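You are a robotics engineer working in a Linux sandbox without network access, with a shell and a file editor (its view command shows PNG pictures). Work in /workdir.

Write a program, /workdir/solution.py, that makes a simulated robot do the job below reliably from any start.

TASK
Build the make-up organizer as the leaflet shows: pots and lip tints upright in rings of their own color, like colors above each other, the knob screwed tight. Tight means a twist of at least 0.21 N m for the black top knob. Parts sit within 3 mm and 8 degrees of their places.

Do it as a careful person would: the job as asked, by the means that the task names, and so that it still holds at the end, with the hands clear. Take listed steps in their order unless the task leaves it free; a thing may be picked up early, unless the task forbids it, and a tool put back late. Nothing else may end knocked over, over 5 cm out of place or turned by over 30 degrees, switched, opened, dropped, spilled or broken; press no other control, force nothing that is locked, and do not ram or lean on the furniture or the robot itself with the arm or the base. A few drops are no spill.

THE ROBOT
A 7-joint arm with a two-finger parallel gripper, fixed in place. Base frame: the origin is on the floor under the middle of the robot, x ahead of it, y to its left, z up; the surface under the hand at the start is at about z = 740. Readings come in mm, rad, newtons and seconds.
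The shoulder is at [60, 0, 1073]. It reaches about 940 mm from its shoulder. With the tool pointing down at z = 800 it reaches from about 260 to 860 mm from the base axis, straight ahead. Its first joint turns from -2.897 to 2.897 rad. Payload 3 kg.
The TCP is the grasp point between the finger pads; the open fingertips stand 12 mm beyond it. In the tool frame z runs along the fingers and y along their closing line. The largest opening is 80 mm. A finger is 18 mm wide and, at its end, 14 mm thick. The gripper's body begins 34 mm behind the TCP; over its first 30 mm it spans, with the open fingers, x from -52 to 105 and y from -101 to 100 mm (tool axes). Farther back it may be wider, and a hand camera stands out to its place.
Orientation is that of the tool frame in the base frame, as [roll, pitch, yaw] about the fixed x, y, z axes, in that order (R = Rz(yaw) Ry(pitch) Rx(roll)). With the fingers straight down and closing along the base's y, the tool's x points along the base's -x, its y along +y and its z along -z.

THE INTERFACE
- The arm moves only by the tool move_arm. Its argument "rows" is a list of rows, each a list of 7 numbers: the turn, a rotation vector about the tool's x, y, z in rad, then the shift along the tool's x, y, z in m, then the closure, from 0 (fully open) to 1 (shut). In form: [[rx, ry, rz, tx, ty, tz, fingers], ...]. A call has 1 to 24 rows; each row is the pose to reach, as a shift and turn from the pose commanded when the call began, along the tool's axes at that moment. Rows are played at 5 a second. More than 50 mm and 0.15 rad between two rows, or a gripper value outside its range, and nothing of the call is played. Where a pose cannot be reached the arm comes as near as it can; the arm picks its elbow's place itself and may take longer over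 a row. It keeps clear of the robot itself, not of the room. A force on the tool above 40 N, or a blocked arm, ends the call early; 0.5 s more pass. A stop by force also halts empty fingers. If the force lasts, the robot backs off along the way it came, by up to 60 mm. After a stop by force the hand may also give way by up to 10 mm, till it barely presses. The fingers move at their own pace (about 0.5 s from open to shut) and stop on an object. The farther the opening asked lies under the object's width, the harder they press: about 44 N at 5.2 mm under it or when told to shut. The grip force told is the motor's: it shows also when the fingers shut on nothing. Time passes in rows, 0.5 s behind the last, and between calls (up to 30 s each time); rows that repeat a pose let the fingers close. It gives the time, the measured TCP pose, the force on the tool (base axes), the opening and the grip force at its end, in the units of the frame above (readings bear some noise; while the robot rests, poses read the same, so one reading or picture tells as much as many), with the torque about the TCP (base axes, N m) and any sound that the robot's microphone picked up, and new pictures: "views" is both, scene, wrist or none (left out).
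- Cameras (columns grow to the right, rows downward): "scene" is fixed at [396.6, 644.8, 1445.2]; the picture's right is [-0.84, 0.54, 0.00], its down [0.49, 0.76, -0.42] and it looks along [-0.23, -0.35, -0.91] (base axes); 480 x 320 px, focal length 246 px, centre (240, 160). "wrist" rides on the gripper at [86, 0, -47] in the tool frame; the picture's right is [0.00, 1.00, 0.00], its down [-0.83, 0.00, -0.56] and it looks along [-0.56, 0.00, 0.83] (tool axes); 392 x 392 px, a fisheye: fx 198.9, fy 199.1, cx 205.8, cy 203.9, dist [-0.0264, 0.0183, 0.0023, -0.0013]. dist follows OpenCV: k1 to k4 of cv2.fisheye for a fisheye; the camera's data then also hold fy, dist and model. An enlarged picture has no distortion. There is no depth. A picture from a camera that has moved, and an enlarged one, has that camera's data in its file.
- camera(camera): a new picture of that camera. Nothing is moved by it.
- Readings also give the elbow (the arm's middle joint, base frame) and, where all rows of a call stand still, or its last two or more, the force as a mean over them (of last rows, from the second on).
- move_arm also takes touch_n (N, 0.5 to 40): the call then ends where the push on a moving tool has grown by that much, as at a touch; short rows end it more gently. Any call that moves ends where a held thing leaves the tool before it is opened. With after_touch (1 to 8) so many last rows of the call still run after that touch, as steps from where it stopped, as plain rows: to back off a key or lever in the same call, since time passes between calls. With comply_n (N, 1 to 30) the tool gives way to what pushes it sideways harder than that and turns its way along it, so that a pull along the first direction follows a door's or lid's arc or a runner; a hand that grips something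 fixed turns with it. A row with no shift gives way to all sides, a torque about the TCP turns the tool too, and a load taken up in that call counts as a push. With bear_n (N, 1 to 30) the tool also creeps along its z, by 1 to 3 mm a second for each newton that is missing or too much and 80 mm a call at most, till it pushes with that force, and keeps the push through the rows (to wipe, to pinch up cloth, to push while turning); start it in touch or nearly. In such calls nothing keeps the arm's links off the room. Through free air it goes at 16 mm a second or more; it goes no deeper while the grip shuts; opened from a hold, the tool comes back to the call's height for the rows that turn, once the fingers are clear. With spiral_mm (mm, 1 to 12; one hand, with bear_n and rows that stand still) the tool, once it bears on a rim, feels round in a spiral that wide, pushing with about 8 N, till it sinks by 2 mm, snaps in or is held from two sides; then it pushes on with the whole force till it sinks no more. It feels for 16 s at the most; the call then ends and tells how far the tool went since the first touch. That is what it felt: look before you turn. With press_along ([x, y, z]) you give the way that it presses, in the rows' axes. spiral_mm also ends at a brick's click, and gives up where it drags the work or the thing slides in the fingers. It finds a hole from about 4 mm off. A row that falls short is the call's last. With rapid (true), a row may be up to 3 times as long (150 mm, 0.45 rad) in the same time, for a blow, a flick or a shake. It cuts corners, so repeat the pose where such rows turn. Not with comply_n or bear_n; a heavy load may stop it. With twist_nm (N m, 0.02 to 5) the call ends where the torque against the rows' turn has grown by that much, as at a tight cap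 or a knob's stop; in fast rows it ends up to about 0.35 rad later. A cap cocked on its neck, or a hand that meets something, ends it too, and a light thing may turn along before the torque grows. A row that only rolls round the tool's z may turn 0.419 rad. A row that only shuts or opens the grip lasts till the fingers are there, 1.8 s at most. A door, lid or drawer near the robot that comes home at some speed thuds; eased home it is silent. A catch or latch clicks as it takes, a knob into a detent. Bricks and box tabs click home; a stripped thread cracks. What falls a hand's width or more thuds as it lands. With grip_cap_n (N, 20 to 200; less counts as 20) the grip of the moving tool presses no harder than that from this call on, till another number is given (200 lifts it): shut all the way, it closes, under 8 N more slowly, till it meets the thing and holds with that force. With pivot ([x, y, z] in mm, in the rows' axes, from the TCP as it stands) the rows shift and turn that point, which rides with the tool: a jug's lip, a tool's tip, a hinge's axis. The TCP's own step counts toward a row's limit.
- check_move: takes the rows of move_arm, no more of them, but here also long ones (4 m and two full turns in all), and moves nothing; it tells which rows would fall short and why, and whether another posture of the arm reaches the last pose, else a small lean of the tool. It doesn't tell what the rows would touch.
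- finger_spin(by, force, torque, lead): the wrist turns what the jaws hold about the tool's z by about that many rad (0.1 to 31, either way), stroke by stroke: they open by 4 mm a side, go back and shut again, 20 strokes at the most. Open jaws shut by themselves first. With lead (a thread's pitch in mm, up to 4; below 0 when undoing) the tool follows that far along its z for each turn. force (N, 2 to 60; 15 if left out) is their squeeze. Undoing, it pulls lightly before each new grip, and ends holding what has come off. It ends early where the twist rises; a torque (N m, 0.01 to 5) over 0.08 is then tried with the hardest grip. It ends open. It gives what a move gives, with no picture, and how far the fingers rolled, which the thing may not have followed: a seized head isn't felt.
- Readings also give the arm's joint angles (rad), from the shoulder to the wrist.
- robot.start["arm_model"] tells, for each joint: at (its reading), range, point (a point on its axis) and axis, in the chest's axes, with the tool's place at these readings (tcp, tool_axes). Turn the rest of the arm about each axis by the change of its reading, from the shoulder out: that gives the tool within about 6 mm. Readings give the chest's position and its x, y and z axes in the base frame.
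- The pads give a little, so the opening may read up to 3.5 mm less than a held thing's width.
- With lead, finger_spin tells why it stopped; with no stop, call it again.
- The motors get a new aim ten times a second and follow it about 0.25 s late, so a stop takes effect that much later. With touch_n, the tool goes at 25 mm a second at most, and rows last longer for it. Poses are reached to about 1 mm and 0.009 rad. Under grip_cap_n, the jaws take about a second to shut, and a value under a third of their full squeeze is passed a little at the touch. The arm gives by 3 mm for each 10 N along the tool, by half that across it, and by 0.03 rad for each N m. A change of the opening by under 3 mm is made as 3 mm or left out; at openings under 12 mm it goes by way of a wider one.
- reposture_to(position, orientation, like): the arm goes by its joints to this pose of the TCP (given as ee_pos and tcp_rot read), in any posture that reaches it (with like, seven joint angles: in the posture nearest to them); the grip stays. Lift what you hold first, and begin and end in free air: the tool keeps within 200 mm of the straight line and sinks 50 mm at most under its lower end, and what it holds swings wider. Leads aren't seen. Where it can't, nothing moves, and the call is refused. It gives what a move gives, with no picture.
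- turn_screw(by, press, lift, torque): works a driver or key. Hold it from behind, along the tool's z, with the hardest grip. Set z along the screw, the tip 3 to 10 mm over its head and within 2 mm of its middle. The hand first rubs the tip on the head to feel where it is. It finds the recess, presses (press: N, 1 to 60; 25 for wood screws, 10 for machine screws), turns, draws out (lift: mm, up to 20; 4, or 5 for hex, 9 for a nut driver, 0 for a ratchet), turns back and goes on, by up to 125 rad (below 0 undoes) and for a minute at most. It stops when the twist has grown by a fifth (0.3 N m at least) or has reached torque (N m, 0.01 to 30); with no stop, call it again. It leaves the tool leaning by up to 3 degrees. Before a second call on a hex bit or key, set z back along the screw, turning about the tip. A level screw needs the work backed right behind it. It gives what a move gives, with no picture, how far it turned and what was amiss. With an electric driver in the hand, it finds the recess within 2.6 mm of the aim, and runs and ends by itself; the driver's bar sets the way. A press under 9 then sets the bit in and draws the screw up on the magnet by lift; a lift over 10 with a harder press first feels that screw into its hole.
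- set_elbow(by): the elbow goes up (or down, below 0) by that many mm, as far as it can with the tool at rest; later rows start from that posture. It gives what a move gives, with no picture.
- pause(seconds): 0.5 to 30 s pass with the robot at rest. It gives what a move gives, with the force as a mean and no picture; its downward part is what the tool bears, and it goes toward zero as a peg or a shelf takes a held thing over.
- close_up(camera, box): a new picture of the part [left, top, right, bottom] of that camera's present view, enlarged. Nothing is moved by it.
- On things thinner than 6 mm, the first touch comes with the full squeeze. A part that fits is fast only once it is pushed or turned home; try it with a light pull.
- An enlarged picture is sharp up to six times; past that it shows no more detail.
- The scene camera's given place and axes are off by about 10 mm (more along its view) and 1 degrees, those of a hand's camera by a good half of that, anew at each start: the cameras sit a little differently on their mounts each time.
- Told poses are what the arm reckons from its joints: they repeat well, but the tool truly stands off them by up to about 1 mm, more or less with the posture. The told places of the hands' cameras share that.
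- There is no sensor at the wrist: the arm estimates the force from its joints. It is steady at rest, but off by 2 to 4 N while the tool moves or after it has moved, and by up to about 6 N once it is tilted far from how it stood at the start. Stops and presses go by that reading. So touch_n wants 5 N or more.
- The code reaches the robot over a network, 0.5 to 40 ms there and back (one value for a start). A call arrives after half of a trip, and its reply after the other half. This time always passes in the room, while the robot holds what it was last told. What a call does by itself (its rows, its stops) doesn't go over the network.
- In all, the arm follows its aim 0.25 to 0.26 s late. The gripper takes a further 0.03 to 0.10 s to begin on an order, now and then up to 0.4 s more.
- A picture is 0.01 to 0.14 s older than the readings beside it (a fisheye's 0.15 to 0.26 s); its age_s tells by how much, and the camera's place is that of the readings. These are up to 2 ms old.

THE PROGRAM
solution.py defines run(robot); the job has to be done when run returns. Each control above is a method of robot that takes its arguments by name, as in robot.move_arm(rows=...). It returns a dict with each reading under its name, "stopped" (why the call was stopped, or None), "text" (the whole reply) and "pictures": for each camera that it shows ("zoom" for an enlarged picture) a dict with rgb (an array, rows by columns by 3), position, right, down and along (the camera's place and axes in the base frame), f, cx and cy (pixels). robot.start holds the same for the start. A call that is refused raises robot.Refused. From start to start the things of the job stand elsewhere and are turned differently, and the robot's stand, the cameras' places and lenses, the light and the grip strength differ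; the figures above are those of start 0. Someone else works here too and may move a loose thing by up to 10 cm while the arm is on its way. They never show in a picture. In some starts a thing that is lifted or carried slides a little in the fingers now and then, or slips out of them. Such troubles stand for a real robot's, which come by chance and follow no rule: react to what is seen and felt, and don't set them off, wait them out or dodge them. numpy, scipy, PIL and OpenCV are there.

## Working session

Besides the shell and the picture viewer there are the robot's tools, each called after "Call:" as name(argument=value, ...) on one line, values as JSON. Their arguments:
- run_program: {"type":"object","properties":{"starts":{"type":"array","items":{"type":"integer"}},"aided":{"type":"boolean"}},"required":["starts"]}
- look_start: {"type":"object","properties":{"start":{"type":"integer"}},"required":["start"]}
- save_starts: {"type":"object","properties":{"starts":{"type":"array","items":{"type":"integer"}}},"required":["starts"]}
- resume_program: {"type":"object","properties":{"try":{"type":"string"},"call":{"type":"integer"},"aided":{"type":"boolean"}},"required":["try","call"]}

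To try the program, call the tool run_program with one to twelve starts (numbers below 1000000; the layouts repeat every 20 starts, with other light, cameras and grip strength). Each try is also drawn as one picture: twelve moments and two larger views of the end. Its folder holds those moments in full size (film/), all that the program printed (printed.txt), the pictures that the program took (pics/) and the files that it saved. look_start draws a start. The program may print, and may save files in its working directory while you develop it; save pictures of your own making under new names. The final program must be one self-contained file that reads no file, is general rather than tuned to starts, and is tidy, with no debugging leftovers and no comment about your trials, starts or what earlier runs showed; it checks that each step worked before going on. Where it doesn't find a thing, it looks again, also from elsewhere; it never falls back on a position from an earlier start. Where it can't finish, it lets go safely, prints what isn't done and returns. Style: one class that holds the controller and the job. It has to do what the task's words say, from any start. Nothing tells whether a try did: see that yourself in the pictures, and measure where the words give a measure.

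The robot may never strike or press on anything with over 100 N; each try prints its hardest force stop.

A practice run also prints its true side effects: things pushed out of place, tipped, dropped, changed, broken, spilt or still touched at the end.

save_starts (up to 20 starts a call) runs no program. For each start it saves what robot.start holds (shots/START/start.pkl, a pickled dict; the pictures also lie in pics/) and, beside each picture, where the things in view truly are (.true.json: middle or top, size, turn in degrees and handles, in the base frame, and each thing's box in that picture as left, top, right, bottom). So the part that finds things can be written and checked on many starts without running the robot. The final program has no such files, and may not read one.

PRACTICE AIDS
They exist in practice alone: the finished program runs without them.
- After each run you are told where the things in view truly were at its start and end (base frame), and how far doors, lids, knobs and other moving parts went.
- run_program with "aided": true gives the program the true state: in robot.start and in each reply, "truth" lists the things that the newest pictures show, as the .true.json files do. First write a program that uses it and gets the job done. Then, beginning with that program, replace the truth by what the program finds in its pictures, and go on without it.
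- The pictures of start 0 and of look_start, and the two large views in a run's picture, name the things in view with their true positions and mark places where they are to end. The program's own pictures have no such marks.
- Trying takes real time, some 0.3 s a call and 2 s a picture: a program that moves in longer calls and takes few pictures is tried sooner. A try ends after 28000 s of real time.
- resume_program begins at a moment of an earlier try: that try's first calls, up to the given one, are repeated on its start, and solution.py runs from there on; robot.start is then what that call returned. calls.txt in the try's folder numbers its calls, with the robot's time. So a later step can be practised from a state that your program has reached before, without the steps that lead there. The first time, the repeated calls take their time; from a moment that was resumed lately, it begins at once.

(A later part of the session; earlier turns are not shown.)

```bash
cd /workdir && cat src/e_find.py src/f_plan.py
```

```text
    # ------------------------------------------------------------ looking

    def look_around(self, target, distance, radius, count, leans=(0, 0.3), but=None, earlier=()):
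        """Pictures of the target from sides that differ as much as reach and room allow."""
        target = np.asarray(target, float)
        rotations = np.array([downward(heading, lean) for heading in np.arange(16) * np.pi / 8 for lean in leans])
        tools = pose(target - rotations @ (distance * VIEW + CAMERA), rotations)
        points = carry(tools, self.load_points(self.opening))
        tools = tools[(self.postures(tools)[1] > 0.2) & (gaps(points, self.obstacles(self.held)).min(1) > 14)
                      & (points[..., 2].min(1) > 78)]
        if not len(tools):
            return self.look_around(target, distance + 50, radius, count, (0.3, 0, -0.3), but) if distance < 420 else []
        eyes = carry(tools, [CAMERA])[:, 0]
        spots = target + lattice((-8, 8), (-8, 8), (0, 8))
        clear = np.array([(free_run(eye, spots, self.obstacles(but)) > 1).mean() for eye in eyes])
        sides = [unit(self.eye(picture)[:3, 3] - target) for picture in earlier]
        pictures = []
        while len(pictures) < count and clear.max() > -1:
            novelty = np.min([np.linalg.norm(unit(eyes - target) - side, axis=1) for side in sides]
                             + [np.full(len(tools), 0.8)], 0)
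            best = np.argmax(2 * clear + novelty - 0.08 * np.array([apart(t, self.aim)[1] for t in tools]))
            clear[best] = -9
            if self.reachable(tools[best]):
                self.travel(tools[best])
                pictures.append(self.snap(target, radius))
                sides.append(unit(eyes[best] - target))
        return pictures

    def spot_base(self, picture, axes):
        """The best match for the base's four rings in one picture, and its score."""
        views = self.views([picture], [])
        key = np.array([*np.multiply(CORNERS['purple'], POT_RING), PLATE])
        results = []
        for seed in self.seeds('purple', views, (*axes, [PLATE]))[:8]:
            rotations = np.array([yaw(angle) for angle in np.arange(36) * np.pi / 18])
            results.append(self.search(BASE, pose(seed - rotations @ key, rotations), views, (5, 5, 0), (0, 0, 0.08)))
        return max([(0, None)] + [result for result in results if self.pixels(views[0], carry(result[1], BASE.skin))[2].mean() > 0.8],
                   key=lambda result: result[0])

    def find_site(self):
        """Finds the base, then measures its place and the hand camera's seat from close by."""
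        room = np.arange(-100, 1000, 6), np.arange(-1000, 1000, 6)
        for azimuth in (None, 0.8, 0, -0.8, 1.6, -1.6):
            self.set_site(pose((0, 0, 752)))
            self.fixtures, self.mount = [block((-2000, 2000), (-2000, 2000), (-100, 120))], np.eye(4)
            pictures = []
            if azimuth is not None:
                pictures = self.look_around(yaw(azimuth) @ (620, 0, 0), 420, 400, 1, (0.3,))
            pictures.append(self.develop(self.robot.camera(camera='scene')['pictures']['scene'], wrist=False))
            score, found = max((self.spot_base(picture, room) for picture in pictures), key=lambda result: result[0])
            if score < 0.3:
                continue
            self.set_site(self.site @ found)
            self.fixtures = BOARD_SOLIDS + BASE_SOLIDS + self.leaflet(175, 0)
            pictures = self.look_around((0, 0, 20), 310, 160, 1, (0.5, 0.3))
            score, found = self.spot_base(pictures[0], [np.arange(-150, 150, 4)] * 2)
            if score < 0.4:
                continue
            self.set_site(self.site @ found)
            pictures += self.look_around((0, 0, 20), 290, 120, 3, (-0.2, -0.05), earlier=pictures)
            if self.calibrate(pictures) < 0.25:
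                continue
            pictures += self.look_around((0, 0, 20), 260, 120, 3, (0.45, 0.3), earlier=pictures[:1])
            if self.calibrate(pictures) > 0.45:
                board = lattice(np.r_[-115:-95:5, 95:120:5], np.arange(-120, 100, 8), [0])
                self.board_hue = np.median(np.concatenate([view.hsv[v, u, 0][seen] for view in self.views(pictures, self.fixtures)
                                                           for v, u, seen in [self.pixels(view, board)]]))
                return pictures
        raise RuntimeError('the base was not found')

    @staticmethod
    def leaflet(foot, angle):
        """Steps that cover the leaflet, which leans back behind the board."""
        return [block((foot + 0.55 * z, foot + 400), (-500, 500), (TABLE + z, TABLE + z + 12), angle)
                for z in range(0, 264, 12)]

    def find_leaflet(self, pictures):
        xs, ys = np.arange(165.0, 260), np.arange(-120.0, 121, 10)
        feet = []
        for view in self.views([p for p in pictures if self.eye(p)[0, 3] < 190], self.obstacles()[:-22]):
            white, seen = self.sample(view, lattice(xs, ys, [TABLE]).reshape(len(xs), -1, 3).swapaxes(0, 1), COLORS.index('white'))
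            seen = seen > 0
            paper = ndimage.minimum_filter1d(white > 0, 7, origin=-3) & seen
            feet += [(xs[k], y) for k, y, row in zip(paper.argmax(1), ys, seen) if k > 3 and row[:k].all()]
        if len(feet) > 10:
            x, y = np.array(feet).T
            lines = lattice(xs, np.arange(-0.2, 0.2, 0.01))
            foot, slope = lines[(abs(lines[:, :1] + lines[:, 1:] * y - x) < 2).sum(1).argmax()]
            self.fixtures = BOARD_SOLIDS + BASE_SOLIDS + self.leaflet(foot - 2, -slope)

    def rate(self, part, start, views, solids, reaches=(4, 3, 2, 1.2, 1)):
        """Fits the part from a rough pose, freely and as resting level. Gives the better score and pose."""
        def scored(placed, support):
            points = carry(placed, part.shape.points[::3])
            astray = max(gaps(points, solids).min() - 3, -gaps(points, BOARD_SOLIDS[:2]).min() - 2, EDGE - placed[0, 3], 0)
            return (support + self.match(part.shape, placed[None], views)[0]) / 2 - min(astray / 20, 0.3), placed

        score, placed = scored(*self.fit(part.shape, start, views, solids, np.repeat((3, 0.1), 3), reaches))
        axis = abs(placed[2, :3]).argmax()
        if part.flat or axis == 2 and abs(placed[2, 2]) > 0.8:
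            level = swing(placed[:3, axis], UP * np.sign(placed[2, axis])) @ placed[:3, :3]
        else:
            axis, level = 0, swing(placed[:3, 2], unit(placed[:3, 2] * (1, 1, 0))) @ placed[:3, :3]
        grounds = np.array(BOARD_SOLIDS[:2] + BASE_BLOCKS[:1])
        height = grounds[beside(placed[None, :3, 3], grounds)[0] < 0, 7].max() + part.size[axis] / 2
        if abs(height - placed[2, 3]) < 4 and apart(placed, pose(rotation=level))[1] < 0.3:
            resting = scored(*self.fit(part.shape, pose((*placed[:2, 3], height), level), views, solids,
                                       np.array([3, 3, 0.1, 1e-4, 1e-4, 0.1]), reaches[-3:]))
            return max((score, placed), (resting[0] + 0.06, resting[1]), key=lambda result: result[0])
        return score, placed

    def locate(self, part, pictures, low, high):
        """The best score and pose for the part, lying in any way, between two corners."""
        solids = self.obstacles(part)
        views = self.views(pictures, solids)
        turns = np.array([yaw(angle) for angle in np.arange(16) * np.pi / 8])
        stances = {'tier': [turns], 'collar': [turns[:1], turns @ turn([np.pi / 2, 0, 0])]}.get(
            part.kind, [turns, turns @ turn([np.pi / 2, 0, 0])] + [turn([[np.pi, 0, 0]])] * part.round)
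        keys = part.shape.skin[part.shape.colors == COLORS.index(part.color)]
        seeds = self.seeds(part.color, views, [np.arange(a, b, 6) for a, b in zip(low, high)])
        in_ring = (np.linalg.norm(abs(seeds[:, :2]) - POT_RING, axis=1) < 27) & (seeds[:, 2] < PLATE + 14)
        best = max([(0, None)] + [self.rate(part, placed, views, solids) for placed in self.slots(part)
                                  if (placed[:3, 3] > low).all() and (placed[:3, 3] < high).all()], key=lambda result: result[0])
        for seed in seeds[np.argsort(in_ring, kind='stable')][:12]:
            near = [view for view in views if self.pixels(view, seed + lattice(*[(-8, 8)] * 3))[2].any()]
            for rotations in stances:
                rotations = rotations[np.arange(128) % len(rotations)]
                shares = self.random.random((128, 1))
                anchors = self.random.choice(keys, 128) * shares + keys.mean(0) * (1 - shares)
                poses = pose(seed - (rotations @ anchors[..., None])[..., 0], rotations)
                poses = poses[np.argsort(-self.match(part.shape, poses, near))[:7]]
                score, placed = self.search(part.shape, poses, near, 3, np.array([0.3, 0.3, 1]) * min(0.25, 8 / part.size.max()))
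                if score > max(0.1, best[0] - 0.35):
                    best = max(best, self.rate(part, placed, near, solids), key=lambda result: result[0])
            if best[0] > SURE + 0.25:
                break
        return best

    def note(self, part, placed):
        """Keeps the part's pose; one whose ends are alike is taken to be the right way up."""
        if placed[2, 2] < 0 and (part.flat or part.kind == 'collar'):
            placed = placed @ pose(rotation=turn([np.pi, 0, 0]))
        part.pose, part.seen = placed, placed[:3, 3]

    def find_in_holders(self, pictures):
        """Finds the rails and dividers that stand in the slots of their holders."""
        parts = [part for part in self.parts if part.flat]
        for k, part in enumerate(parts):
            part.pose = pose((*HOLDERS[part.kind][k % 4], part.size[2] / 2))
        for part in parts:
            solids = self.obstacles(part)
            views = self.views(pictures, solids)
            placed, support = self.fit(part.shape, part.pose, views, solids, np.array([4, 1, 0.02, 1e-3, 1e-4, 0.01]),
                                       (6, 4, 3, 2, 1.2, 1))
            part.pose = None
            if support + self.match(part.shape, placed[None], views)[0] > 2 * SURE:
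                self.note(part, placed)

    def survey(self, pictures, leans=(-0.15, 0.15), zones=ZONES):
        """Looks over the table for all parts that are missing. Doubtful finds get a closer look."""
        pictures = list(pictures)
        for zone in zones:
            pictures += self.look_around((*zone, 10), 330, 175, 3, leans)
        if all(part.pose is None for part in self.parts):
            self.find_leaflet(pictures)
            self.find_in_holders(pictures)
        for part in sorted(self.parts, key=lambda part: -part.size.prod() * (1 - part.flat)):
            if part.pose is None:
                score, placed = self.locate(part, pictures, (-260, -520, -6), (230, 480, 130))
                if score > SURE + 0.1:
                    self.note(part, placed)
                elif score > 0.15:
                    self.look_for(part, placed[:3, 3], 40)

    def look_for(self, part, spot, span):
        """Looks for the part within a span of the spot, and tells whether it is there."""
        part.pose, reach = None, span + part.size.max() / 2
        pictures = self.look_around(spot, 190 + reach, reach, 3, (-0.25, 0.05, 0.3))
        low, high = spot - reach, spot + reach
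        score, placed = self.locate(part, pictures, (*low[:2], max(low[2], -6)), (*high[:2], min(high[2], 130)))
        if score > 0.15 and span > 40:
            return self.look_for(part, placed[:3, 3], 15)
        if score > SURE:
            self.note(part, placed)
        return score > SURE

    def find(self, part):
        """Finds a part that is missing: first near to where it was last, then all over the table."""
        if part.seen is not None and self.look_for(part, np.array([*part.seen[:2], 25]), 125):
            return
        for leans, zones in (((0.05, 0.35), ZONES + OUTSKIRTS), ((-0.35, -0.1), ZONES + OUTSKIRTS)):
            self.survey([], leans, zones)
            if part.pose is not None:
                return
        raise LookupError(f'the {part.name} was not found')

    def confirm(self, part, expected):
        """The part's pose if a picture from here shows it where it is expected, else None."""
        solids = self.obstacles(part)
        views = self.views([self.snap(carry(expected, part.shape.points), 14)], solids)
        spin = 1.5 / part.size.max()
        placed, support = self.fit(part.shape, expected, views, solids, np.array([1.5, 1.5, 0.05, spin / 30, spin / 30, spin]))
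        score = 0.75 * support + 0.25 * self.match(part.shape, placed[None], views)[0]
        return placed if score > SURE and apart(placed, expected)[0] < 4 else None

    # ------------------------------------------------------------ planning

    def ranked(self, tools, opening, solids, risks):
        """Yields the tool poses that leave room and lie in reach, each after its risk, the safer ones first."""
        points = hand_points(opening)
        room = gaps(carry(tools, points[::11]), solids, 8).min(1)
        tools, risks, room = [values[(room > 1.2) & (risks < np.inf)] for values in (tools, risks, room)]
        if len(tools):
            margins = self.postures(tools)[1]
            risks = risks + 0.6 / margins.clip(0.1, 0.6)
            order = [k for k in np.argsort(risks + 10 / room) if margins[k] > 0.12]
            for some in (order[first:first + 40] for first in range(0, len(order), 40)):
                room = gaps(carry(tools[some], points), solids, 8).min(1)
                for risk, k in sorted((risks[k] + 10 / gap, k) for k, gap in zip(some, room) if gap > 1.2):
                    yield risk, tools[k]

    def grasps(self, part, leans, faces=False):
        """Tool poses that would hold the part between level fingers, and the risk of each hold."""
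        centre, axis, (low, high) = part.pose[:3, 3], part.pose[:3, 2], part.stretch
        anchors = centre + np.linspace(low + 3, high - 3, int((high - low) / 6) + 1)[:, None] * axis
        if part.flat:
            closings = [part.pose[:3, 1]]
            spread = np.arange(12 - part.size[0] / 2, part.size[0] / 2 - 11, 7.5)
            anchors = anchors[-1] + spread[:, None] * part.pose[:3, 0]
        elif faces:
            closings, axis, low, high, anchors = [axis], UP, 3 - part.width / 2, part.width / 2 - 3, [centre, centre + 4 * UP]
        elif not part.round:
            closings = part.pose[:3, :2].T
        elif abs(axis[2]) > 0.995:
            closings = [yaw(angle)[0] for angle in np.arange(12) * np.pi / 12]
        else:
            closings = [np.cross(axis, UP)]
        rotations = np.array([downward(np.arctan2(y, x) + side, lean) for x, y, _ in closings
                              for side in (-np.pi / 2, np.pi / 2) for lean in leans])
        depths = np.array([0.0, 3, 6, 8, 10])
        i, j, k = lattice(*[range(len(a)) for a in (rotations, anchors, depths)]).astype(int).T
        rotations, anchors = rotations[i], np.array(anchors)[j]
        tools = pose(anchors - depths[k, None] * rotations[:, :, 2], rotations)
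        steps = np.arange(-20.0, 21)
        along = ((anchors - centre) @ axis)[:, None] + steps
        x, z = np.moveaxis(steps[:, None] * (axis @ rotations)[:, None, ::2], -1, 0)
        inset = np.min([9 - abs(x), 12 - z - depths[k, None], 9 + z + depths[k, None]], 0)
        hold = ((inset / 4).clip(0, 1) * (along >= low) * (along <= high)).sum(1)
        risks = 30 / hold.clip(1, 14) + np.linalg.norm((anchors - centre)[:, :2], axis=1) / 40
        risks += 1.5 * rotations[:, 2, 0] ** 2
        if part.flat:
            risks += (((centre - anchors) * rotations[:, :, 0]).sum(1) + part.size[0] / 2 - 50).clip(0) / 30
        return tools, np.where(hold > 5, risks, np.inf)

    def places(self, part):
        """All poses in which the part would be in its place."""
        if part.flat:
            radius = 81.15 if part.kind == 'rail' else 42.7
            taken = [other.pose[:2, 3] for other in self.parts if other.done and other.kind == part.kind and other is not part]
            middles = [(yaw(angle) @ (radius, 0, part.level), angle + (part.kind == 'rail') * np.pi / 2) for angle in QUARTERS]
            return np.array([pose(middle, yaw(angle + side)) for middle, angle in middles for side in (0, np.pi)
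                             if all(np.linalg.norm(middle[:2] - other) > 10 for other in taken)])
        middle = np.zeros(2)
        if part.kind == 'pot':
            middle = np.multiply(CORNERS[part.color], POT_RING)
        elif part.kind == 'tint':
            middle = carry(self.tier.pose, [*np.multiply(CORNERS[part.color], TINT_RING), 0])[:2]
        return pose((*middle, part.level), [yaw(angle) for angle in np.arange(24 if part.round else 1) * np.pi / 12])

    def slots(self, part):
        """The poses in which a rail or divider would stand in a free slot of its holder."""
        taken = [other.pose[:3, 3] for other in self.parts if other.flat and other.pose is not None and other is not part]
        return [pose(middle) for middle in [(*at, part.size[2] / 2) for at in HOLDERS.get(part.kind, ())]
                if all(np.linalg.norm(middle - other) > 15 for other in taken)]

    def in_place(self, part):
        places = self.places(part)
        place = places[np.argmin([np.dot(apart(place, part.pose), (1, 30)) for place in places])]
        angle = np.arccos(min(part.pose[2, 2], 1)) if part.round else apart(place, part.pose)[1]
        return apart(place, part.pose)[0] < 2.7 and angle < (0.04 if part.kind == 'rail' else 0.1)

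    @staticmethod
    def resting(part, grip, stance):
        """The safest tool pose that lets the part stand or lie at the origin, and its risk."""
        x, y, z = grip.pose[2, :3]
        lean = np.arctan2(x, -z) if abs(y) < 0.7 else np.pi / 2
        if stance == 'lie' or part.kind == 'collar':
            lean = wrap(2 * lean + np.pi * (stance == 'lie')) / 2
        elif stance == 'upend':
            lean = wrap(lean + np.pi)
        options = []
        for share in (0, 0.35, 0.7, 1):
            slant = np.sign(lean) * min(abs(lean), share * part.slant / (1 + (stance == 'lie')))
            tool = pose(rotation=downward(0, lean - slant))
            placed = tool @ inv(grip.pose)
            tool[:3, 3] -= (*placed[:2, 3], carry(placed, part.shape.points)[:, 2].min())
            room = carry(tool, grip.points)[:, 2].min()
            options.append((10 / min(room, 8) + 6 * abs(slant) + abs(lean) if room > 1.2 else np.inf, tool))
        return min(options, key=lambda option: option[0])

    def berth(self, part, grip, stance):
        """The risk and the tool pose of the safest way to put the part in its place, or to stand
        or lay it on a free spot."""
        solids = self.obstacles(part)
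        if stance == 'place':
            places = self.places(part)
            tools = places @ pose(rotation=yaw(part.round * np.arctan2(*grip.pose[:2, 1]))) @ grip.pose
            eyes = carry(tools, [CAMERA])[:, 0]
            hidden = [free_run(eye, np.array([(*place[:2, 3], part.level)]), solids)[0] < 1
                      for eye, place in zip(eyes, places)]
            leans = np.arccos(-tools[:, 2, 2].clip(-1, 1))
            risks = 4 * leans + 2 * np.array(hidden)
            if part.kind == 'knob':
                risks = np.where(leans < 0.15, 4 * leans + 3 * abs(self.postures(tools)[0][:, 6] + 2.5), np.inf)
        else:
            risk, tool = self.resting(part, grip, stance)
            spots = lattice(np.arange(-130, 131, 43), np.arange(-450, 451, 45), [0])
            board = beside(spots, np.array(BOARD_SOLIDS[1:2]))[:, 0]
            spots[:, 2] = TABLE * (board > 0)
            free = beside(spots, np.array(solids[2:])).min(1) - part.size.max() / 2
            good = (free > 25) & (abs(board) > part.size.max() / 2 + np.where(board > 0, 25, 4))
            i, j = lattice(np.flatnonzero(good), range(12)).astype(int).T
            tools = pose(spots[i], np.array([yaw(angle) for angle in np.arange(12) * np.pi / 6])[j]) @ tool
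            risks = risk + 100 / free[i].clip(1, 110) + np.linalg.norm(spots[i] - part.seen, axis=1) / 400
            if stance == 'lie':
                home = (self.shoulder() - spots[i]) * (1, 1, 0)
                risks += abs(np.linalg.norm(home, axis=1) - 560) / 80 - 3 * (tools[:, :3, :3] @ grip.pose[2, :3] * unit(home)).sum(1)
        risks = risks + 0.05 * np.linalg.norm(tools[:, :3, 0] - self.aim[:3, 0], axis=1)
        return next(self.ranked(tools, grip.width + 7, solids, risks), (np.inf, None))

    def plan(self, part, stance):
        """The safest grip with which the part can be taken and brought to the stance, or None."""
        leans = np.arange(-8, 9) * 0.125
        if stance == 'place':
            leans = [-0.42, -0.28, -0.14, -0.07, 0, 0.07, 0.14, 0.28, 0.42]
        families = [(part.width, self.grasps(part, leans))]
        if stance == 'lie' and abs(part.pose[2, 2]) < 0.15 and part.size[2] < 50:
            families.append((part.size[2], self.grasps(part, leans, faces=True)))
        grips = {}
        for width, (tools, risks) in families:
            points = hand_points(width + 7)
            for risk, tool in self.ranked(tools, width + 12, self.obstacles(), risks):
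                held = (inv(tool) @ part.pose)[:3] * (25, 25, 25, 0.5)
                grips.setdefault(tuple(np.round(held[:, 2 * part.round:]).ravel()),
                                 Record(pose=inv(part.pose) @ tool, width=width, points=points, risk=risk))
        least = [(grip.risk + 2.5 + (0 if stance == 'place' else self.resting(part, grip, stance)[0] + 1.5), grip)
                 for grip in grips.values()]
        best, limit = None, np.inf
        for bound, grip in sorted(least, key=lambda entry: entry[0])[:300 if stance == 'place' else 25]:
            if bound >= limit:
                break
            risk, tool = self.berth(part, grip, stance)
            if grip.risk + risk < limit and self.reachable(part.pose @ grip.pose, tool):
                best, limit = grip, grip.risk + risk - 0.3
        return best
```

```bash
cd /workdir && cat src/g_job.py dev/wrap.py dev/build.sh dev/lg.sh
```

```text
    # ------------------------------------------------------------ handling

    def take(self, part, grip):
        """Comes over the part, sees that it is still there, grips it and lifts it."""
        self.travel(raised(part.pose @ grip.pose, 45), grip.width + 12)
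        placed = self.confirm(part, part.pose)
        if placed is None:
            part.pose = None
            raise RuntimeError(f'the {part.name} is not where it was')
        pick = placed @ grip.pose
        self.go(raised(pick, 30), rest=0)
        blocked = self.go(pick, 10, 1, touch_n=8)
        if not blocked:
            self.set_jaws(0)
        if blocked or not -4 < self.reading['opening'] - grip.width < 2.5:
            self.set_jaws(grip.width + 12)
            part.pose = None
            raise RuntimeError(f'the fingers missed the {part.name}')
        held = inv(self.tool()) @ placed
        held[1, 3] = 0
        square = abs(held[1, :3]).argmax()
        if part.round and abs(held[1, 2]) < 0.7:
            held[:3, :3] = swing(held[:3, 2], unit(held[:3, 2] * (1, 0, 1))) @ held[:3, :3]
        else:
            held[:3, :3] = swing(held[:3, square], np.array([0, np.sign(held[1, square]), 0])) @ held[:3, :3]
        grip.pose, grip.settled, grip.opening = inv(held), inv(held), self.reading['opening']
        self.held, self.grip, part.pose, part.done = part, grip, None, False
        self.go(raised(self.aim, 30), 10, 0)

    def gauge(self, picture):
        """Measures how the part sits in the fingers, and tells whether it has slid."""
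        part, tool = self.held, self.tool()
        held, solids = inv(self.grip.settled), self.obstacles()
        views = self.views([picture], solids)

        def fitted(start, freedom, reaches):
            placed, support = self.fit(part.shape, start, views, solids, np.array(freedom), reaches, tool[:3, :3])
            return support + self.match(part.shape, placed[None], views)[0] / 3, placed

        score, placed = fitted(tool @ held, (0.4, 0.4, 0.4, 0.005, 0.004, 0.005), (1.5, 1.2, 1))
        slides = self.random.normal(size=(900, 3)) * (4, 5, 0.1)
        slides[600:, 2] = np.linspace(-1.3, 1.3, 300)
        tries = tool @ np.array([nudge((x, 0, z, 0, pitch, 0)) for x, z, pitch in slides]) @ held
        starts = [raised(tool @ held, -drop) for drop in (0, 4, 8, 12)]
        starts += list(tries[np.argsort(-self.match(part.shape, tries, views))[:6 if score > 0.7 else 30]])
        better, slid = max((fitted(start, (3, 0.4, 4, 0.005, 0.08, 0.005), (4, 3, 2, 1.2, 1)) for start in starts),
                           key=lambda result: result[0])
        has_slid = better > score + 0.07 and np.dot(apart(slid, placed), (1, 30)) > 1.8
        self.grip.pose = inv(slid if has_slid else placed) @ tool
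        if has_slid:
            self.grip.settled = self.grip.pose
        return has_slid

    def hover(self, stance):
        """Brings the part over its berth, allowing for how it sits in the fingers. Gives the stance
        that is still to be had, the part's pose in it, and a picture of both."""
        part = self.held
        for _ in range(4):
            ladder = STANCES[STANCES.index(stance):]
            stance, tool = next(((s, tool) for s in ladder for tool in [self.berth(part, self.grip, s)[1]]
                                 if tool is not None), (stance, None))
            if tool is None:
                raise RuntimeError(f'there is no room to put the {part.name} down')
            target = tool @ inv(self.grip.pose)
            self.travel(raised(tool, 16 + (stance == 'place') * (part.entry - part.level + part.size[2] / 2)))
            points = carry(self.aim @ inv(self.grip.pose), part.shape.points)
            picture = self.snap(np.vstack([points, points - 18 * UP]), 26 if part.round else 14)
            if not self.gauge(picture):
                break
        return stance, target, picture

    def align(self, target, picture):
        """The target as the picture shows it, which is free of the arm's own errors."""
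        part = self.held
        solids = self.obstacles() + self.solids_of(part, self.tool() @ inv(self.grip.pose))
        form, start = (self.tier.shape, self.tier.pose) if part.kind == 'tint' else (BASE, np.eye(4))
        found = self.fit(form, start, [picture], solids, np.array([0.8, 0.8, 0.3, 1e-3, 1e-3, 0.004]), (2, 1.2, 1))[0]
        return pose((found @ inv(start) @ target)[:3, 3], found[:3, :3] @ start[:3, :3].T @ target[:3, :3])

    def height_over(self, target):
        return (self.tool() @ inv(self.grip.pose))[2, 3] - target[2, 3]

    def feel_in(self):
        """Lets the tool feel round for the opening, and push the part in."""
        self.reading = self.robot.move_arm(rows=self.rows([self.aim] * 2), views='none', bear_n=9, spiral_mm=4,
                                           press_along=(-self.aim[2, :3]).tolist())
        self.aim = self.tool()

    def insert(self, target):
        """Lowers the part into its place and tells whether it went in."""
        part = self.held
        rise = part.entry - part.level + part.size[2] / 2 + 3
        self.settle(raised(target @ self.grip.pose, rise), part.size[0] / 2 * (not part.round))
        if part.kind == 'knob':
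            return self.start_thread(target)
        self.go(raised(self.aim, -rise - 2.5), 4, touch_n=8)
        if self.height_over(target) > 2.5 and not part.flat:
            self.feel_in()
        if self.height_over(target) < 2.5:
            return True
        self.go(raised(self.aim, rise + 13 - self.height_over(target)), 8)
        return False

    def start_thread(self, target):
        """Sets the knob on the rod and turns it half round. Tells whether a light pull finds it caught."""
        free = self.reading['wrist_force'][2]
        if not self.go(raised(self.aim, -11), 2, touch_n=6):
            return False
        axis = pose((self.aim @ inv(self.grip.pose))[:3, 3])
        turns = [axis @ pose(rotation=yaw(-angle)) @ inv(axis) @ self.aim for angle in np.arange(1, 24) * 0.14]
        for some in (turns[:12], turns[12:]):
            self.play(some, twist_nm=0.5)
        self.go(raised(self.tool(), 3), 1, 3)
        caught = self.reading['wrist_force'][2] < free - 5
        self.go(raised(self.aim, -3 if caught else 15), 5)
        return caught

    def tighten(self, target):
        """Grips the knob on the rod's axis and screws it down. Tells whether it is tight."""
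        knob, self.held = self.held, None
        self.set_jaws(knob.width + 10)
        heading = np.arctan2(-self.aim[0, 1], self.aim[1, 1]) + self.reading['joint angles'][6] + 1.4
        self.settle(pose((*target[:2, 3], ROD_TOP + 15), downward(heading)))
        tight = 0
        for _ in range(7):
            self.reading = self.robot.finger_spin(by=31, force=25, torque=0.35, lead=1.25)
            self.aim, self.opening = self.tool(), self.reading['opening']
            tight = tight + 1 if 'torque' in (self.reading['stopped'] or '') else 0
            if tight and self.reading['fingers rolled'] < 1 or tight > 2:
                return True
        return False

    def let_go(self):
        """Opens the fingers and rises."""
        self.held = None
        self.set_jaws(max(self.grip.width + 7, self.reading['opening']))
        self.play(self.line(raised(self.aim, 20), 10) + [raised(self.aim, 35)] + [raised(self.aim, 50)] * 3)

    def deliver(self, stance):
        """Puts the held part in its place, or down on a free spot, and looks at how it came to rest."""
        part = self.held
        for shift in (*SHIFTS[:None if part.flat else 4], None):
            stance, target, picture = self.hover(stance if shift or stance != 'place' else 'stand')
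            if stance != 'place':
                self.go(raised(target @ self.grip.pose, -6), 4, touch_n=6)
                break
            aligned = self.align(target, picture) @ pose((*shift, 0))
            if self.insert(aligned):
                break
        part.seen = (self.tool() @ inv(self.grip.pose))[:3, 3]
        tight = part.kind != 'knob' or stance != 'place' or self.tighten(aligned)
        self.let_go()
        placed = self.confirm(part, target) if stance == 'place' else None
        if placed is not None:
            self.note(part, placed)
        if placed is None or not self.in_place(part):
            self.look_for(part, part.seen, 25)
        part.done = stance == 'place' and tight and part.pose is not None and self.in_place(part)

    # ------------------------------------------------------------ the job

    def move(self, part, stance):
        grip = self.plan(part, stance)
        if grip:
            self.take(part, grip)
            self.deliver(stance)
        return bool(grip)

    def advance(self, parts):
        """Takes one of the parts a step nearer to its place, or else clears room round it."""
        for part in self.parts:
            if part.pose is None and (part.seen is not None or any(part is other for other in parts)):
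                self.find(part)
        for stance in STANCES:
            for part in parts:
                if (stance != 'place' or part.pose[2, 2] > 0.8) and self.move(part, stance):
                    return
        distances = [(apart(other.pose, part.pose)[0], k) for k, other in enumerate(self.parts) for part in parts
                     if other.round and other.pose is not None and not other.done and other is not part]
        if not any(self.move(self.parts[k], stance) for distance, k in sorted(distances) if distance < 170 for stance in STANCES[1:]):
            raise LookupError(f'the {parts[0].name} cannot be gripped')

    def back_off(self):
        """After a step that went wrong: rises, and puts down what is still in the fingers."""
        self.go(raised(self.tool(), 40), 15)
        if self.held:
            self.deliver('stand')

    def pursue(self, open_task):
        """Works on the parts of which the test is true, until there are none."""
        for _ in range(24):
            parts = list(filter(open_task, self.parts))
            if not parts:
                return
            try:
                self.advance(parts)
            except RuntimeError as trouble:
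                print(f'Trying again: {trouble}.')
                self.back_off()
        raise LookupError(f'the {parts[0].name} would not go in')

    def inspect(self):
        """Looks the top of the organizer over, and takes back what does not stand in its place."""
        pictures = self.look_around((0, 0, 100), 230, 90, 3, (-0.2, 0.1))
        for part in self.parts:
            if part.kind in ('knob', 'tint'):
                solids = self.obstacles(part)
                score, placed = self.rate(part, part.pose, self.views(pictures, solids), solids)
                self.note(part, placed)
                if score < SURE or not self.in_place(part):
                    part.done = self.look_for(part, part.seen, 25) and self.in_place(part)

    def build(self):
        self.survey(self.find_site())
        if any(part.pose is None for part in self.parts):
            self.survey([], (0.05, 0.35), ZONES + OUTSKIRTS)
        self.pursue(lambda part: part.kind in ('collar', 'knob') and part.pose is not None and part.pose[2, 2] <= 0.8)
        for kind in KINDS:
            self.pursue(lambda part: part.kind == kind and not part.done)
        self.inspect()
        self.pursue(lambda part: not part.done)

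    def give_up(self):
        """Sets down whatever is still in the fingers, and lifts the hand clear."""
        for step in (self.back_off, lambda: self.held and self.go(raised(self.aim, -250), 5, touch_n=5),
                     lambda: self.held and self.let_go(), lambda: self.go(raised(self.aim, 60))):
            try:
                step()
            except (RuntimeError, self.robot.Refused) as trouble:
                print(f'While stopping: {trouble}.')

    def work(self):
        try:
            self.build()
        except (LookupError, RuntimeError, self.robot.Refused) as trouble:
            print(f'Stopping: {trouble}.')
            self.give_up()
        missing = [part.name for part in self.parts if not part.done]
        print(f'Not done: {", ".join(missing)}.' if missing else 'The organizer is built.')


def run(robot):
    Organizer(robot).work()


# ======== dev wrapper
import pickle, time, base64, zlib, traceback
np.set_printoptions(precision=2, suppress=True, linewidth=200)
class Counting:
    def __init__(s, r, start, n): s.r=r; s.n=n; s.start=start; s.Refused=r.Refused; s.wall=0; s.t0=time.time(); s.n0=n; s.truth=[]
    def __getattr__(s, k):
        f=getattr(s.r,k)
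        def g(**kw):
            if s.n>LIMIT+s.n0 or time.time()-s.t0>WALL: raise KeyboardInterrupt
            s.n+=1; t=time.time(); out=f(**kw); s.wall+=time.time()-t
            if k=='finger_spin' or 'spiral_mm' in kw or out.get('sound') or (out.get('stopped') and 'as much' not in out['stopped']) or (k=='check_move' and 'short' in out['text']): LOG.append(f"   [{s.n} {k}] {out.get('stopped')} | {out.get('sound')} | {out['text'][:120] if k=='check_move' else (out['ee_pos'],out['text'][out['text'].find('chest axes')+60:][-200:].replace(chr(10),'; ')) if k!='move_arm' or 'spiral_mm' in kw else ''}")
            if out.get('truth'): s.truth=out['truth']
            if k=='reposture_to': LOG.append(f"   [{s.n} reposture] {out['joint angles']}")
            return out
        return g
LOG=[]; LIMIT=750; WALL=2100; TROUBLES=4
def desc(T):
    return 'None' if T is None else f"{T[:3,3].round(1)} ax{T[:3,2].round(3)} yaw{np.degrees(np.arctan2(T[1,0],T[0,0])):.1f}"
class Dev(Organizer):
    count=0; pending=None
    def log(s,*a): LOG.append(f"{s.robot.n:4d} t{s.reading['t']:.0f} "+' '.join(str(x) for x in a))
    def develop(s,shot,wrist=True):
        p=super().develop(shot,wrist); p.jpg=cv2.imencode('.png',shot['rgb'])[1]; p.call=s.robot.n; return p
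    def keep(s,tag,pictures,**kw):
        ps=[Record(**{k:v for k,v in vars(p).items() if k not in('lab','hsv','likeness','eye','depth','vacant')}) for p in pictures]
        name=f'{s.robot.n:04d}_{tag}.pkl'
        pickle.dump(dict(pictures=ps,state=s.state(),**kw),open(name,'wb'))
    def state(s):
        return dict(board_hue=s.board_hue,site=s.site,mount=s.mount,aim=s.aim,opening=s.opening,fixtures=s.fixtures,n=s.robot.n,reading={k:v for k,v in s.reading.items() if k!='pictures'},
                    parts=[{k:v for k,v in vars(p).items() if k in('pose','seen','done','tries')} for p in s.parts],held=[i for i,p in enumerate(s.parts) if p is s.held],
                    grip=s.grip and Record(**{k:v for k,v in vars(s.grip).items() if k!='points'}),start={k:(v if k!='pictures' else {'wrist':{**v['wrist'],'rgb':np.zeros(v['wrist']['rgb'].shape[:2]+(0,))}}) for k,v in s.robot.start.items()})
    def snap(s,*a):
        s.last=super().snap(*a); return s.last
    def fit(s,*a,**k):
        r=super().fit(*a,**k); s.fits=getattr(s,'fits',[])[-50:]+[(a[1],*r)]; return r
    def find_leaflet(s,P):
        s.keep('survey',P); super().find_leaflet(P); lf=s.fixtures[-22]; s.log('leaflet',round(lf[0]-lf[3]),round(lf[2],3))
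    def calibrate(s,P):
        q=super().calibrate(P); s.log('calibrate',round(q,2),s.site[:3,3],s.mount[:3,3]); return q
    def find_in_holders(s,P):
        super().find_in_holders(P)
        s.log('holders',[(round(float(q),2),p.pose is not None and round(float(p.pose[0,3]),1)) for (a,T,q),p in zip(s.fits[-8:],s.parts)])
    def locate(s,part,P,lo,hi):
        t=time.process_time(); r=super().locate(part,P,lo,hi); s.log('locate',part.name,round(r[0],2),desc(r[1]),f'{time.process_time()-t:.1f}s')
        if len(P)<6: s.keep('locate',P,part=part.name,result=r,box=(lo,hi))
        return r
    def confirm(s,part,T):
        r=super().confirm(part,T); a,F,q=s.fits[-1]; m=s.match(part.shape,F[None],s.views([s.last],s.obstacles(part)))[0]
        s.log('confirm',part.name,'FAIL' if r is None else 'ok',f'sup {q:.2f} match {m:.2f} d',(F-T)[:3,3].round(1),round(turn_of(F[:3,:3]@T[:3,:3].T)[2]*1e3)); s.keep('confirm',[s.last],part=part.name,expected=T,result=(q,F)); return r
    def plan(s,part,stance):
        t=time.process_time(); g=super().plan(part,stance)
        if g: T=part.pose@g.pose; s.log('PLAN',part.name,stance,f'risk {g.risk:.1f} w{g.width} at',inv(g.pose)[:3,3].round(1),f'lean {np.arcsin(T[2,0]):.2f} head {np.degrees(np.arctan2(-T[0,1],T[1,1])):.0f} {time.process_time()-t:.1f}s')
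        else: s.log('PLAN',part.name,stance,f'none {time.process_time()-t:.1f}s')
        return g
    def take(s,part,grip):
        super().take(part,grip)
    def tru(s,T):
        if not s.robot.truth: return ''
        e,t=min(((carry(inv(s.site),t['centre'])-T[:3,3],t) for t in s.robot.truth),key=lambda x:np.linalg.norm(x[0]))
        return f" TRUE{(e@s.tool()[:3,:3]).round(1)} tilt {t['tilt']}/{np.degrees(np.arccos(T[2,2].clip(-1,1))):.0f}" if np.linalg.norm(e)<60 else ''
    def gauge(s,p):
        a=s.grip.settled; s.keep('gauge',[p],part=s.held.name,before=a,expected=s.tool()@inv(a),result=(0,None)); s.fits=[]; r=super().gauge(p); A,B=inv(a),inv(s.grip.pose); T=inv(s.tool()); w=max(s.fits[1:],key=lambda f:f[2]); W=T@w[1]
        s.log('gauge','SLID' if r else '',f'sup {s.fits[0][2]:.2f} d',(B-A)[:3,3].round(1),(turn_of(B[:3,:3]@A[:3,:3].T)*1e3).round(),f'wide {w[2]:.2f}',(W-A)[:3,3].round(1),(turn_of(W[:3,:3]@A[:3,:3].T)*1e3).round(),s.tru(s.tool()@B))
        f=f'{s.robot.n:04d}_gauge.pkl'; d=pickle.load(open(f,'rb')); d['result']=(0,s.tool()@B); pickle.dump(d,open(f,'wb')); return r
    def hover(s,stance):
        r=super().hover(stance); T=s.aim; s.log('hover',r[0],r[1][:3,3].round(),f'lean {np.arcsin(T[2,0]):.2f} head {np.degrees(np.arctan2(-T[0,1],T[1,1])):.0f}'); return r
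    def align(s,T,p):
        r=super().align(T,p); a,F,q=s.fits[-1]; s.log(f'align sup {q:.2f}',(r-T)[:3,3].round(1),(turn_of(r[:3,:3]@T[:3,:3].T)*1e3).round()); return r
    def settle(s,goal,lever=0):
        n=s.robot.n; super().settle(goal,lever); T=s.tool(); s.log('settle',s.robot.n-n,(T-goal)[:3,3].round(1),(turn_of(T[:3,:3]@goal[:3,:3].T)*1e3).round())
    def height_over(s,T):
        h=super().height_over(T)
        if s.pending!=s.robot.n: s.log('height',(s.tool()@inv(s.grip.pose)-T)[:3,3].round(1),'F',(np.array(s.reading['wrist_force'])@s.aim[:3,:3].T@s.aim[:3,:3]@s.site[:3,:3]).round(1),'M',(np.array(s.reading['torque'])@s.site[:3,:3]).round(2))
        s.pending=s.robot.n; return h
    def insert(s,T):
        r=super().insert(T)
        if not r: s.log('insert MISSED')
        return r
    def start_thread(s,T):
        f=s.reading['wrist_force'][2]; s.trace=[]; r=super().start_thread(T); s.log('thread',r,f,s.trace); s.trace=None; return r
    def play(s,*a,**k):
        r=super().play(*a,**k)
        if getattr(s,'trace',None) is not None: s.trace.append((round(float(s.tool()[2,3]),1),s.reading['wrist_force'],s.reading['torque'][2]))
        return r
    def rate(s,part,*a,**k):
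        r=super().rate(part,*a,**k)
        if part.done: s.log('rate',part.name,round(r[0],2),desc(r[1]))
        return r
    def deliver(s,stance):
        p=s.held; super().deliver(stance); s.log('== delivered',p.name,stance,p.done,'' if p.done else desc(p.pose))
    def advance(s,parts):
        pickle.dump(s.state(),open(f'{s.robot.n:04d}_state.pkl','wb'))
        s.troubles=getattr(s,'troubles',0)
        if s.troubles>TROUBLES: raise KeyboardInterrupt
        try: super().advance(parts)
        except Exception as e: s.log('!! TROUBLE',repr(e)); s.troubles+=1; raise
    def survey(s,*a,**k):
        if not (RESUME and s.count==0): super().survey(*a,**k)
        s.count+=1
    def find_site(s): return [] if RESUME else super().find_site()
RESUME=None
def run(robot):
    st=RESUME and pickle.loads(zlib.decompress(base64.b64decode(RESUME))); t=time.time()
    o=Dev(Counting(robot,st['start'] if st else robot.start,st['n'] if st else 0))
    if st:
        for k in('board_hue','site','mount','aim','opening','fixtures','reading'): setattr(o,k,st.get(k,26))
        for p,d in zip(o.parts,st['parts']): vars(p).update(d)
    try: o.work()
    except KeyboardInterrupt: print('ABORTED')
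    except Exception: print(traceback.format_exc()[-900:])
    finally:
        print(f"calls {o.robot.n} sim {o.reading['t']:.0f}s wall {time.time()-t:.0f}s in calls {o.robot.wall:.0f}s; missed {sum('MISSED' in l for l in LOG)} slid {sum('SLID' in l for l in LOG)} fail {sum('FAIL' in l for l in LOG)}")
        open('log.txt','w').write('\n'.join(LOG)+'\n'); pickle.dump(o.state(),open('end.pkl','wb'))
#!/bin/bash
# build.sh [final | state.pkl]
cd /workdir; cat src/*.py > solution.py
[ "$1" = final ] && exit
cat dev/wrap.py >> solution.py
[ -n "$1" ] && python -c "import base64,zlib;print('RESUME=%r'%base64.b64encode(zlib.compress(open('$1','rb').read())))" >> solution.py
python -m py_compile solution.py
#!/bin/bash
# lg.sh NNN : the unusual lines of the logs
for d in /workdir/runs/$1*; do echo "== $d"; python - $d/log.txt <<'P'
import sys,re
n=0
for l in open(sys.argv[1]):
    l=re.sub(r' +',' ',l.strip()).replace('walnut ','').replace('white ','').replace('-0. ','0 ').replace('-0.]','0]')
    if re.search(r'confirm .* ok sup (0\.[6-9]|0\.5[5-9])|hover place|settle|== deliv.*True|PLAN .* place risk|calibrate 0.[6-9]|leaflet',l): continue
    if re.search(r' align sup 0\.[5-9]',l) or re.search(r'gauge sup 0\.[5-9]',l): continue
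    if re.search(r' locate .* 0\.[5-9]\d* .*ax\[ ?0\.?\d* +0\.?\d* +1\. *\]',l.replace('-0','0')): continue
    m=re.search(r'height \[ ?(\S+) (\S+) (\S+?) ?\]',l)
    if m and abs(float(m[3]))<1.5: continue
    print(l[:230])
P
done
```

```bash
cd /workdir && ls runs/021_start0 | tr '\n' ' ' | cut -c1-2500; echo; sed -n '/^ 19[0-9] /,/^ 31[0-9] /p' runs/021_start0/log.txt | cut -c1-220 | sed 's/  */ /g'; tail -12 runs/021_start0/log.txt | cut -c1-220
```

```text
0079_survey.pkl 0090_locate.pkl 0192_locate.pkl 0192_state.pkl 0197_confirm.pkl 0205_gauge.pkl 0210_gauge.pkl 0217_gauge.pkl 0224_gauge.pkl 0230_confirm.pkl 0230_state.pkl 0234_confirm.pkl 0241_gauge.pkl 0248_confirm.pkl 0248_state.pkl 0253_confirm.pkl 0260_gauge.pkl 0268_gauge.pkl 0273_gauge.pkl 0280_gauge.pkl 0287_confirm.pkl 0287_state.pkl 0293_confirm.pkl 0300_gauge.pkl 0302_gauge.pkl 0309_confirm.pkl 0309_state.pkl 0315_confirm.pkl 0321_gauge.pkl 0327_confirm.pkl 0327_state.pkl 0331_confirm.pkl 0338_gauge.pkl 0344_confirm.pkl 0344_state.pkl 0349_confirm.pkl 0356_gauge.pkl 0362_confirm.pkl 0362_state.pkl 0367_confirm.pkl 0374_gauge.pkl 0381_confirm.pkl 0381_state.pkl 0386_confirm.pkl 0394_gauge.pkl 0401_confirm.pkl 0401_state.pkl 0407_confirm.pkl 0413_state.pkl 0422_locate.pkl 0431_locate.pkl 0436_confirm.pkl 0444_gauge.pkl 0457_locate.pkl 0457_state.pkl 0462_confirm.pkl 0470_gauge.pkl 0483_locate.pkl 0483_state.pkl 0487_confirm.pkl 0493_gauge.pkl 0500_confirm.pkl 0500_state.pkl 0506_confirm.pkl 0513_gauge.pkl 0518_confirm.pkl 0518_state.pkl calls.txt end.pkl film film.png log.txt pics printed.txt solution.py 

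 192 t383 locate orange pot 0.64 [ -0.8 -307.7 3.7] ax[-0. -0. 1.] yaw-79.8 0.7s
 193 t383 PLAN walnut rail place risk 6.9 w5 at [-41. -0. 15.] lean 0.00 head 180 1.4s
 197 t399 confirm walnut rail ok sup 0.70 match -0.01 d [0. 0. 0.] 1
 [203 reposture] [1.025, 0.483, 0.049, 1.548, -0.031, 1.114, -2.845]
 205 t414 gauge sup 0.80 d [-0.3 -0.3 -0.6] [-1. -3. 2.] wide 0.81 [-0.4 -0.3 -0.6] [-1. -4. 2.] TRUE[ 1.7 -0. 0.2] tilt 0/0
 205 t414 hover place [ 0. 81. 29.] lean -0.00 head 180
 205 t414 align sup 0.72 [0.9 0.3 1. ] [0. 0. 1.]
 206 t416 settle 1 [ 0.3 -0. -0.4] [-1. 0. 4.]
 207 t418 height [ 0. -0. 27.6] F [-1.9 -1.2 0.2] M [ 0.19 -0.28 0.09]
 208 t419 insert MISSED
 210 t421 gauge sup 0.80 d [-0.2 -0.2 -0.4] [-1. -3. 2.] wide 0.79 [-0.3 -0.3 -0.4] [-1. -4. 1.] TRUE[ 1.2 0.5 -0.3] tilt 0/0
 210 t421 hover place [ 0. 81. 29.] lean 0.00 head -180
 210 t421 align sup 0.70 [0.9 0.3 0.9] [0. 0. 1.]
 213 t426 settle 3 [ 0. -0.7 0.3] [-3. 2. 1.]
 214 t427 height [-0.1 -0.4 27. ] F [-2. -1. 1.] M [-0.09 -0.07 0.26]
 215 t428 insert MISSED
 217 t430 gauge sup 0.81 d [-0.3 -0.4 -0.4] [-2. -0. 3.] wide 0.81 [-0.6 -0.4 -0.3] [-2. -1. 3.] TRUE[ 0.8 -0. 0.2] tilt 0/0
 217 t430 hover place [ 0. 81. 29.] lean 0.00 head -180
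 217 t430 align sup 0.72 [0.8 0.4 1. ] [0. 0. 1.]
 220 t435 settle 3 [ 0. 0.3 -0. ] [ 2. 1. -1.]
 221 t436 height [-0. 0.4 29.1] F [-2.3 -1.1 0.1] M [-0.06 0.01 0.23]
 222 t438 insert MISSED
 224 t440 gauge sup 0.80 d [-0.2 -0.4 -0.4] [ 0. -1. 2.] wide 0.80 [-0.3 -0.4 -0.4] [ 0. -2. 2.] TRUE[ 1.6 -0.2 -0.4] tilt 0/0
 224 t440 hover place [ 0. 81. 29.] lean -0.00 head -180
 224 t440 align sup 0.70 [0.9 0.2 1. ] [0. 1. 1.]
 226 t443 settle 2 [ 0.1 -0. 0.4] [-7. 0. -0.]
 227 t446 height [-0.6 0.2 -0.8] F [-2.9 -1.5 1.9] M [ 0.17 -0.2 0.16]
 230 t449 confirm walnut rail ok sup 0.69 match 0.29 d [-0.7 -0.1 0. ] 3
 230 t449 == delivered walnut rail place True 
 231 t449 PLAN walnut rail place risk 6.9 w5 at [-41. -0. 15.] lean -0.00 head 180 1.1s
 234 t454 confirm walnut rail ok sup 0.67 match 0.14 d [0.2 0.2 0. ] 2
 241 t466 gauge sup 0.77 d [-0.7 -0.5 -1. ] [-3. -1. 3.] wide 0.78 [-1. -0.5 -1. ] [-3. -3. 2.] TRUE[ 0.5 -0.3 -0.4] tilt 1/0
 241 t466 hover place [81. -0. 29.] lean -0.01 head 90
 241 t466 align sup 0.71 [0.3 0.5 0.7] [1. 0. 0.]
 244 t471 settle 3 [-0.1 -0.2 -0.3] [-2. 1. 1.]
 245 t473 height [ 0.3 0.8 -0.4] F [-2. 1.5 3.8] M [-0.02 -0.09 -0. ]
 248 t477 confirm walnut rail ok sup 0.77 match 0.28 d [ 0.4 1.8 -0. ] 3
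 248 t477 == delivered walnut rail place True 
 249 t477 PLAN walnut rail place risk 6.9 w5 at [-41. -0. 15.] lean -0.00 head 180 0.8s
 253 t485 confirm walnut rail ok sup 0.67 match 0.13 d [ 0.1 -0. 0. ] 2
 260 t497 gauge sup 0.76 d [-0.3 -0.5 -0.9] [-0. -2. 3.] wide 0.78 [ 0. -0.5 -1.2] [-0. -1. 3.] TRUE[ 1.6 0.1 -1. ] tilt 1/0
 260 t497 hover place [-81. -0. 29.] lean -0.00 head 90
 260 t497 align sup 0.76 [0.4 0.9 0. ] [ 2. -0. 1.]
 263 t501 settle 3 [-0.2 -0.7 0.3] [ 1. 0. -1.]
 264 t503 height [ 0.4 0.2 26.6] F [-1.7 4. 1. ] M [-0.23 -0.15 -0.02]
 265 t504 insert MISSED
 268 t510 gauge sup 0.81 d [-0.4 -0.4 -0.8] [-2. -3. 2.] wide 0.82 [-0.4 -0.4 -0.9] [-2. -4. 2.] TRUE[ 1.2 0.4 -0.3] tilt 1/0
 268 t510 hover place [ -0. -81. 29.] lean -0.00 head 0
 268 t510 align sup 0.74 [-0.1 0.6 -0. ] [ 0. -1. 0.]
 269 t512 settle 1 [-0.1 0.1 -0.3] [-1. 2. 1.]
 270 t514 height [ 0.7 0.3 23.3] F [1.7 1.4 2.6] M [-0.14 -0.13 0.16]
 271 t515 insert MISSED
 273 t517 gauge sup 0.79 d [-0.4 -0.1 -1. ] [-1. -4. 3.] wide 0.82 [-0. -0. -1.9] [-1. -9. 2.] TRUE[ 1. 0.1 -0.7] tilt 1/0
 273 t517 hover place [ -0. -81. 29.] lean -0.00 head 0
 273 t517 align sup 0.72 [-0.2 0.8 0. ] [ 0. -1. -1.]
 276 t522 settle 3 [-0.3 0.1 -0.9] [ 5. -3. 4.]
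 277 t523 height [ 1.3 -0.2 27.1] F [ 0.8 -0.1 0.5] M [ 0.14 -0.04 -0.06]
 278 t525 insert MISSED
 280 t527 gauge sup 0.81 d [-0.4 -0.3 -0.8] [-2. -3. 2.] wide 0.81 [-0.2 -0.3 -1. ] [-2. -4. 2.] TRUE[ 1.4 -0.4 -0.6] tilt 1/0
 280 t527 hover place [ -0. -81. 29.] lean 0.00 head 0
 280 t527 align sup 0.73 [-0.5 0.7 -0.1] [ 1. -1. -1.]
 283 t532 settle 3 [-0.3 0. 0.1] [ 2. -0. 4.]
 284 t534 height [ 0.1 0.3 -0.7] F [-1. -1.3 3.8] M [ 0.13 -0.16 0.02]
 287 t538 confirm walnut rail ok sup 0.65 match 0.27 d [ 0.7 1. -0. ] 3
 287 t538 == delivered walnut rail place True 
 288 t538 PLAN walnut rail place risk 6.9 w5 at [-41. -0. 15.] lean -0.00 head -180 0.8s
 293 t549 confirm walnut rail ok sup 0.69 match 0.16 d [ 0.2 -0. 0. ] 0
 300 t562 gauge SLID sup 0.42 d [ 0.8 -0.3 4.6] [-1. 79. 2.] wide 0.80 [ 0.8 -0.3 4.6] [-1. 79. 2.] TRUE[ 1.3 -0.8 -1.1] tilt 5/4
 302 t564 gauge sup 0.84 d [ 0.1 0.3 -0. ] [-1. -1. -0.] wide 0.84 [ 0.1 0.3 -0.1] [-1. -0. -0.] TRUE[ 1.3 -0.7 -0.3] tilt 0/0
 302 t564 hover place [-81. -0. 29.] lean -0.08 head 90
 302 t564 align sup 0.74 [-0.4 0.8 -0. ] [1. 0. 2.]
 305 t569 settle 3 [-0.2 0.1 -0.6] [-0. -2. 3.]
 306 t572 height [ 0.1 0.3 -0.6] F [-2.3 0.6 1.8] M [ 0.16 -0.11 0.21]
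 309 t575 confirm walnut rail ok sup 0.77 match 0.25 d [0.2 0.3 0. ] 5
 309 t575 == delivered walnut rail place True 
 311 t575 PLAN white divider place risk 5.6 w5 at [-12.1 0. 21.9] lean -0.14 head -0 2.6s
 506 t934 confirm orange pot ok sup 0.81 match 0.75 d [ 1.1 -0.2  0. ] -1
 513 t945 gauge  sup 0.81 d [ 0.5 -0.1 -0.3] [-2. -1. -1.] wide 0.84 [ 1.  -0.1 -0.7] [-2. -5. -1.]  TRUE[-1.3 -0.   1.2] tilt 0/0
 513 t945 hover place [42. 42. 30.] lean 0.42 head 45
 513 t945 align sup 0.57 [ 0.7 -0.1  1.2] [ 0. -0. -1.]
 514 t947 settle 1 [-0.  -0.3 -0.5] [2. 1. 3.]
 515 t948 height [ 0.8 -0.4  0.6] F [-0.8  0.   7.4] M [-0.15 -0.13  0.11]
 518 t952 confirm orange pot ok sup 0.66 match 0.58 d [ 2.  -0.1  0. ] -4
 518 t952 == delivered orange pot place True 
 518 t952 PLAN red pot stand none 0.1s
 518 t952 PLAN red pot lie none 0.1s
 518 t952 PLAN red pot upend none 0.1s
 518 t952 !! TROUBLE LookupError('the red pot cannot be gripped')
```

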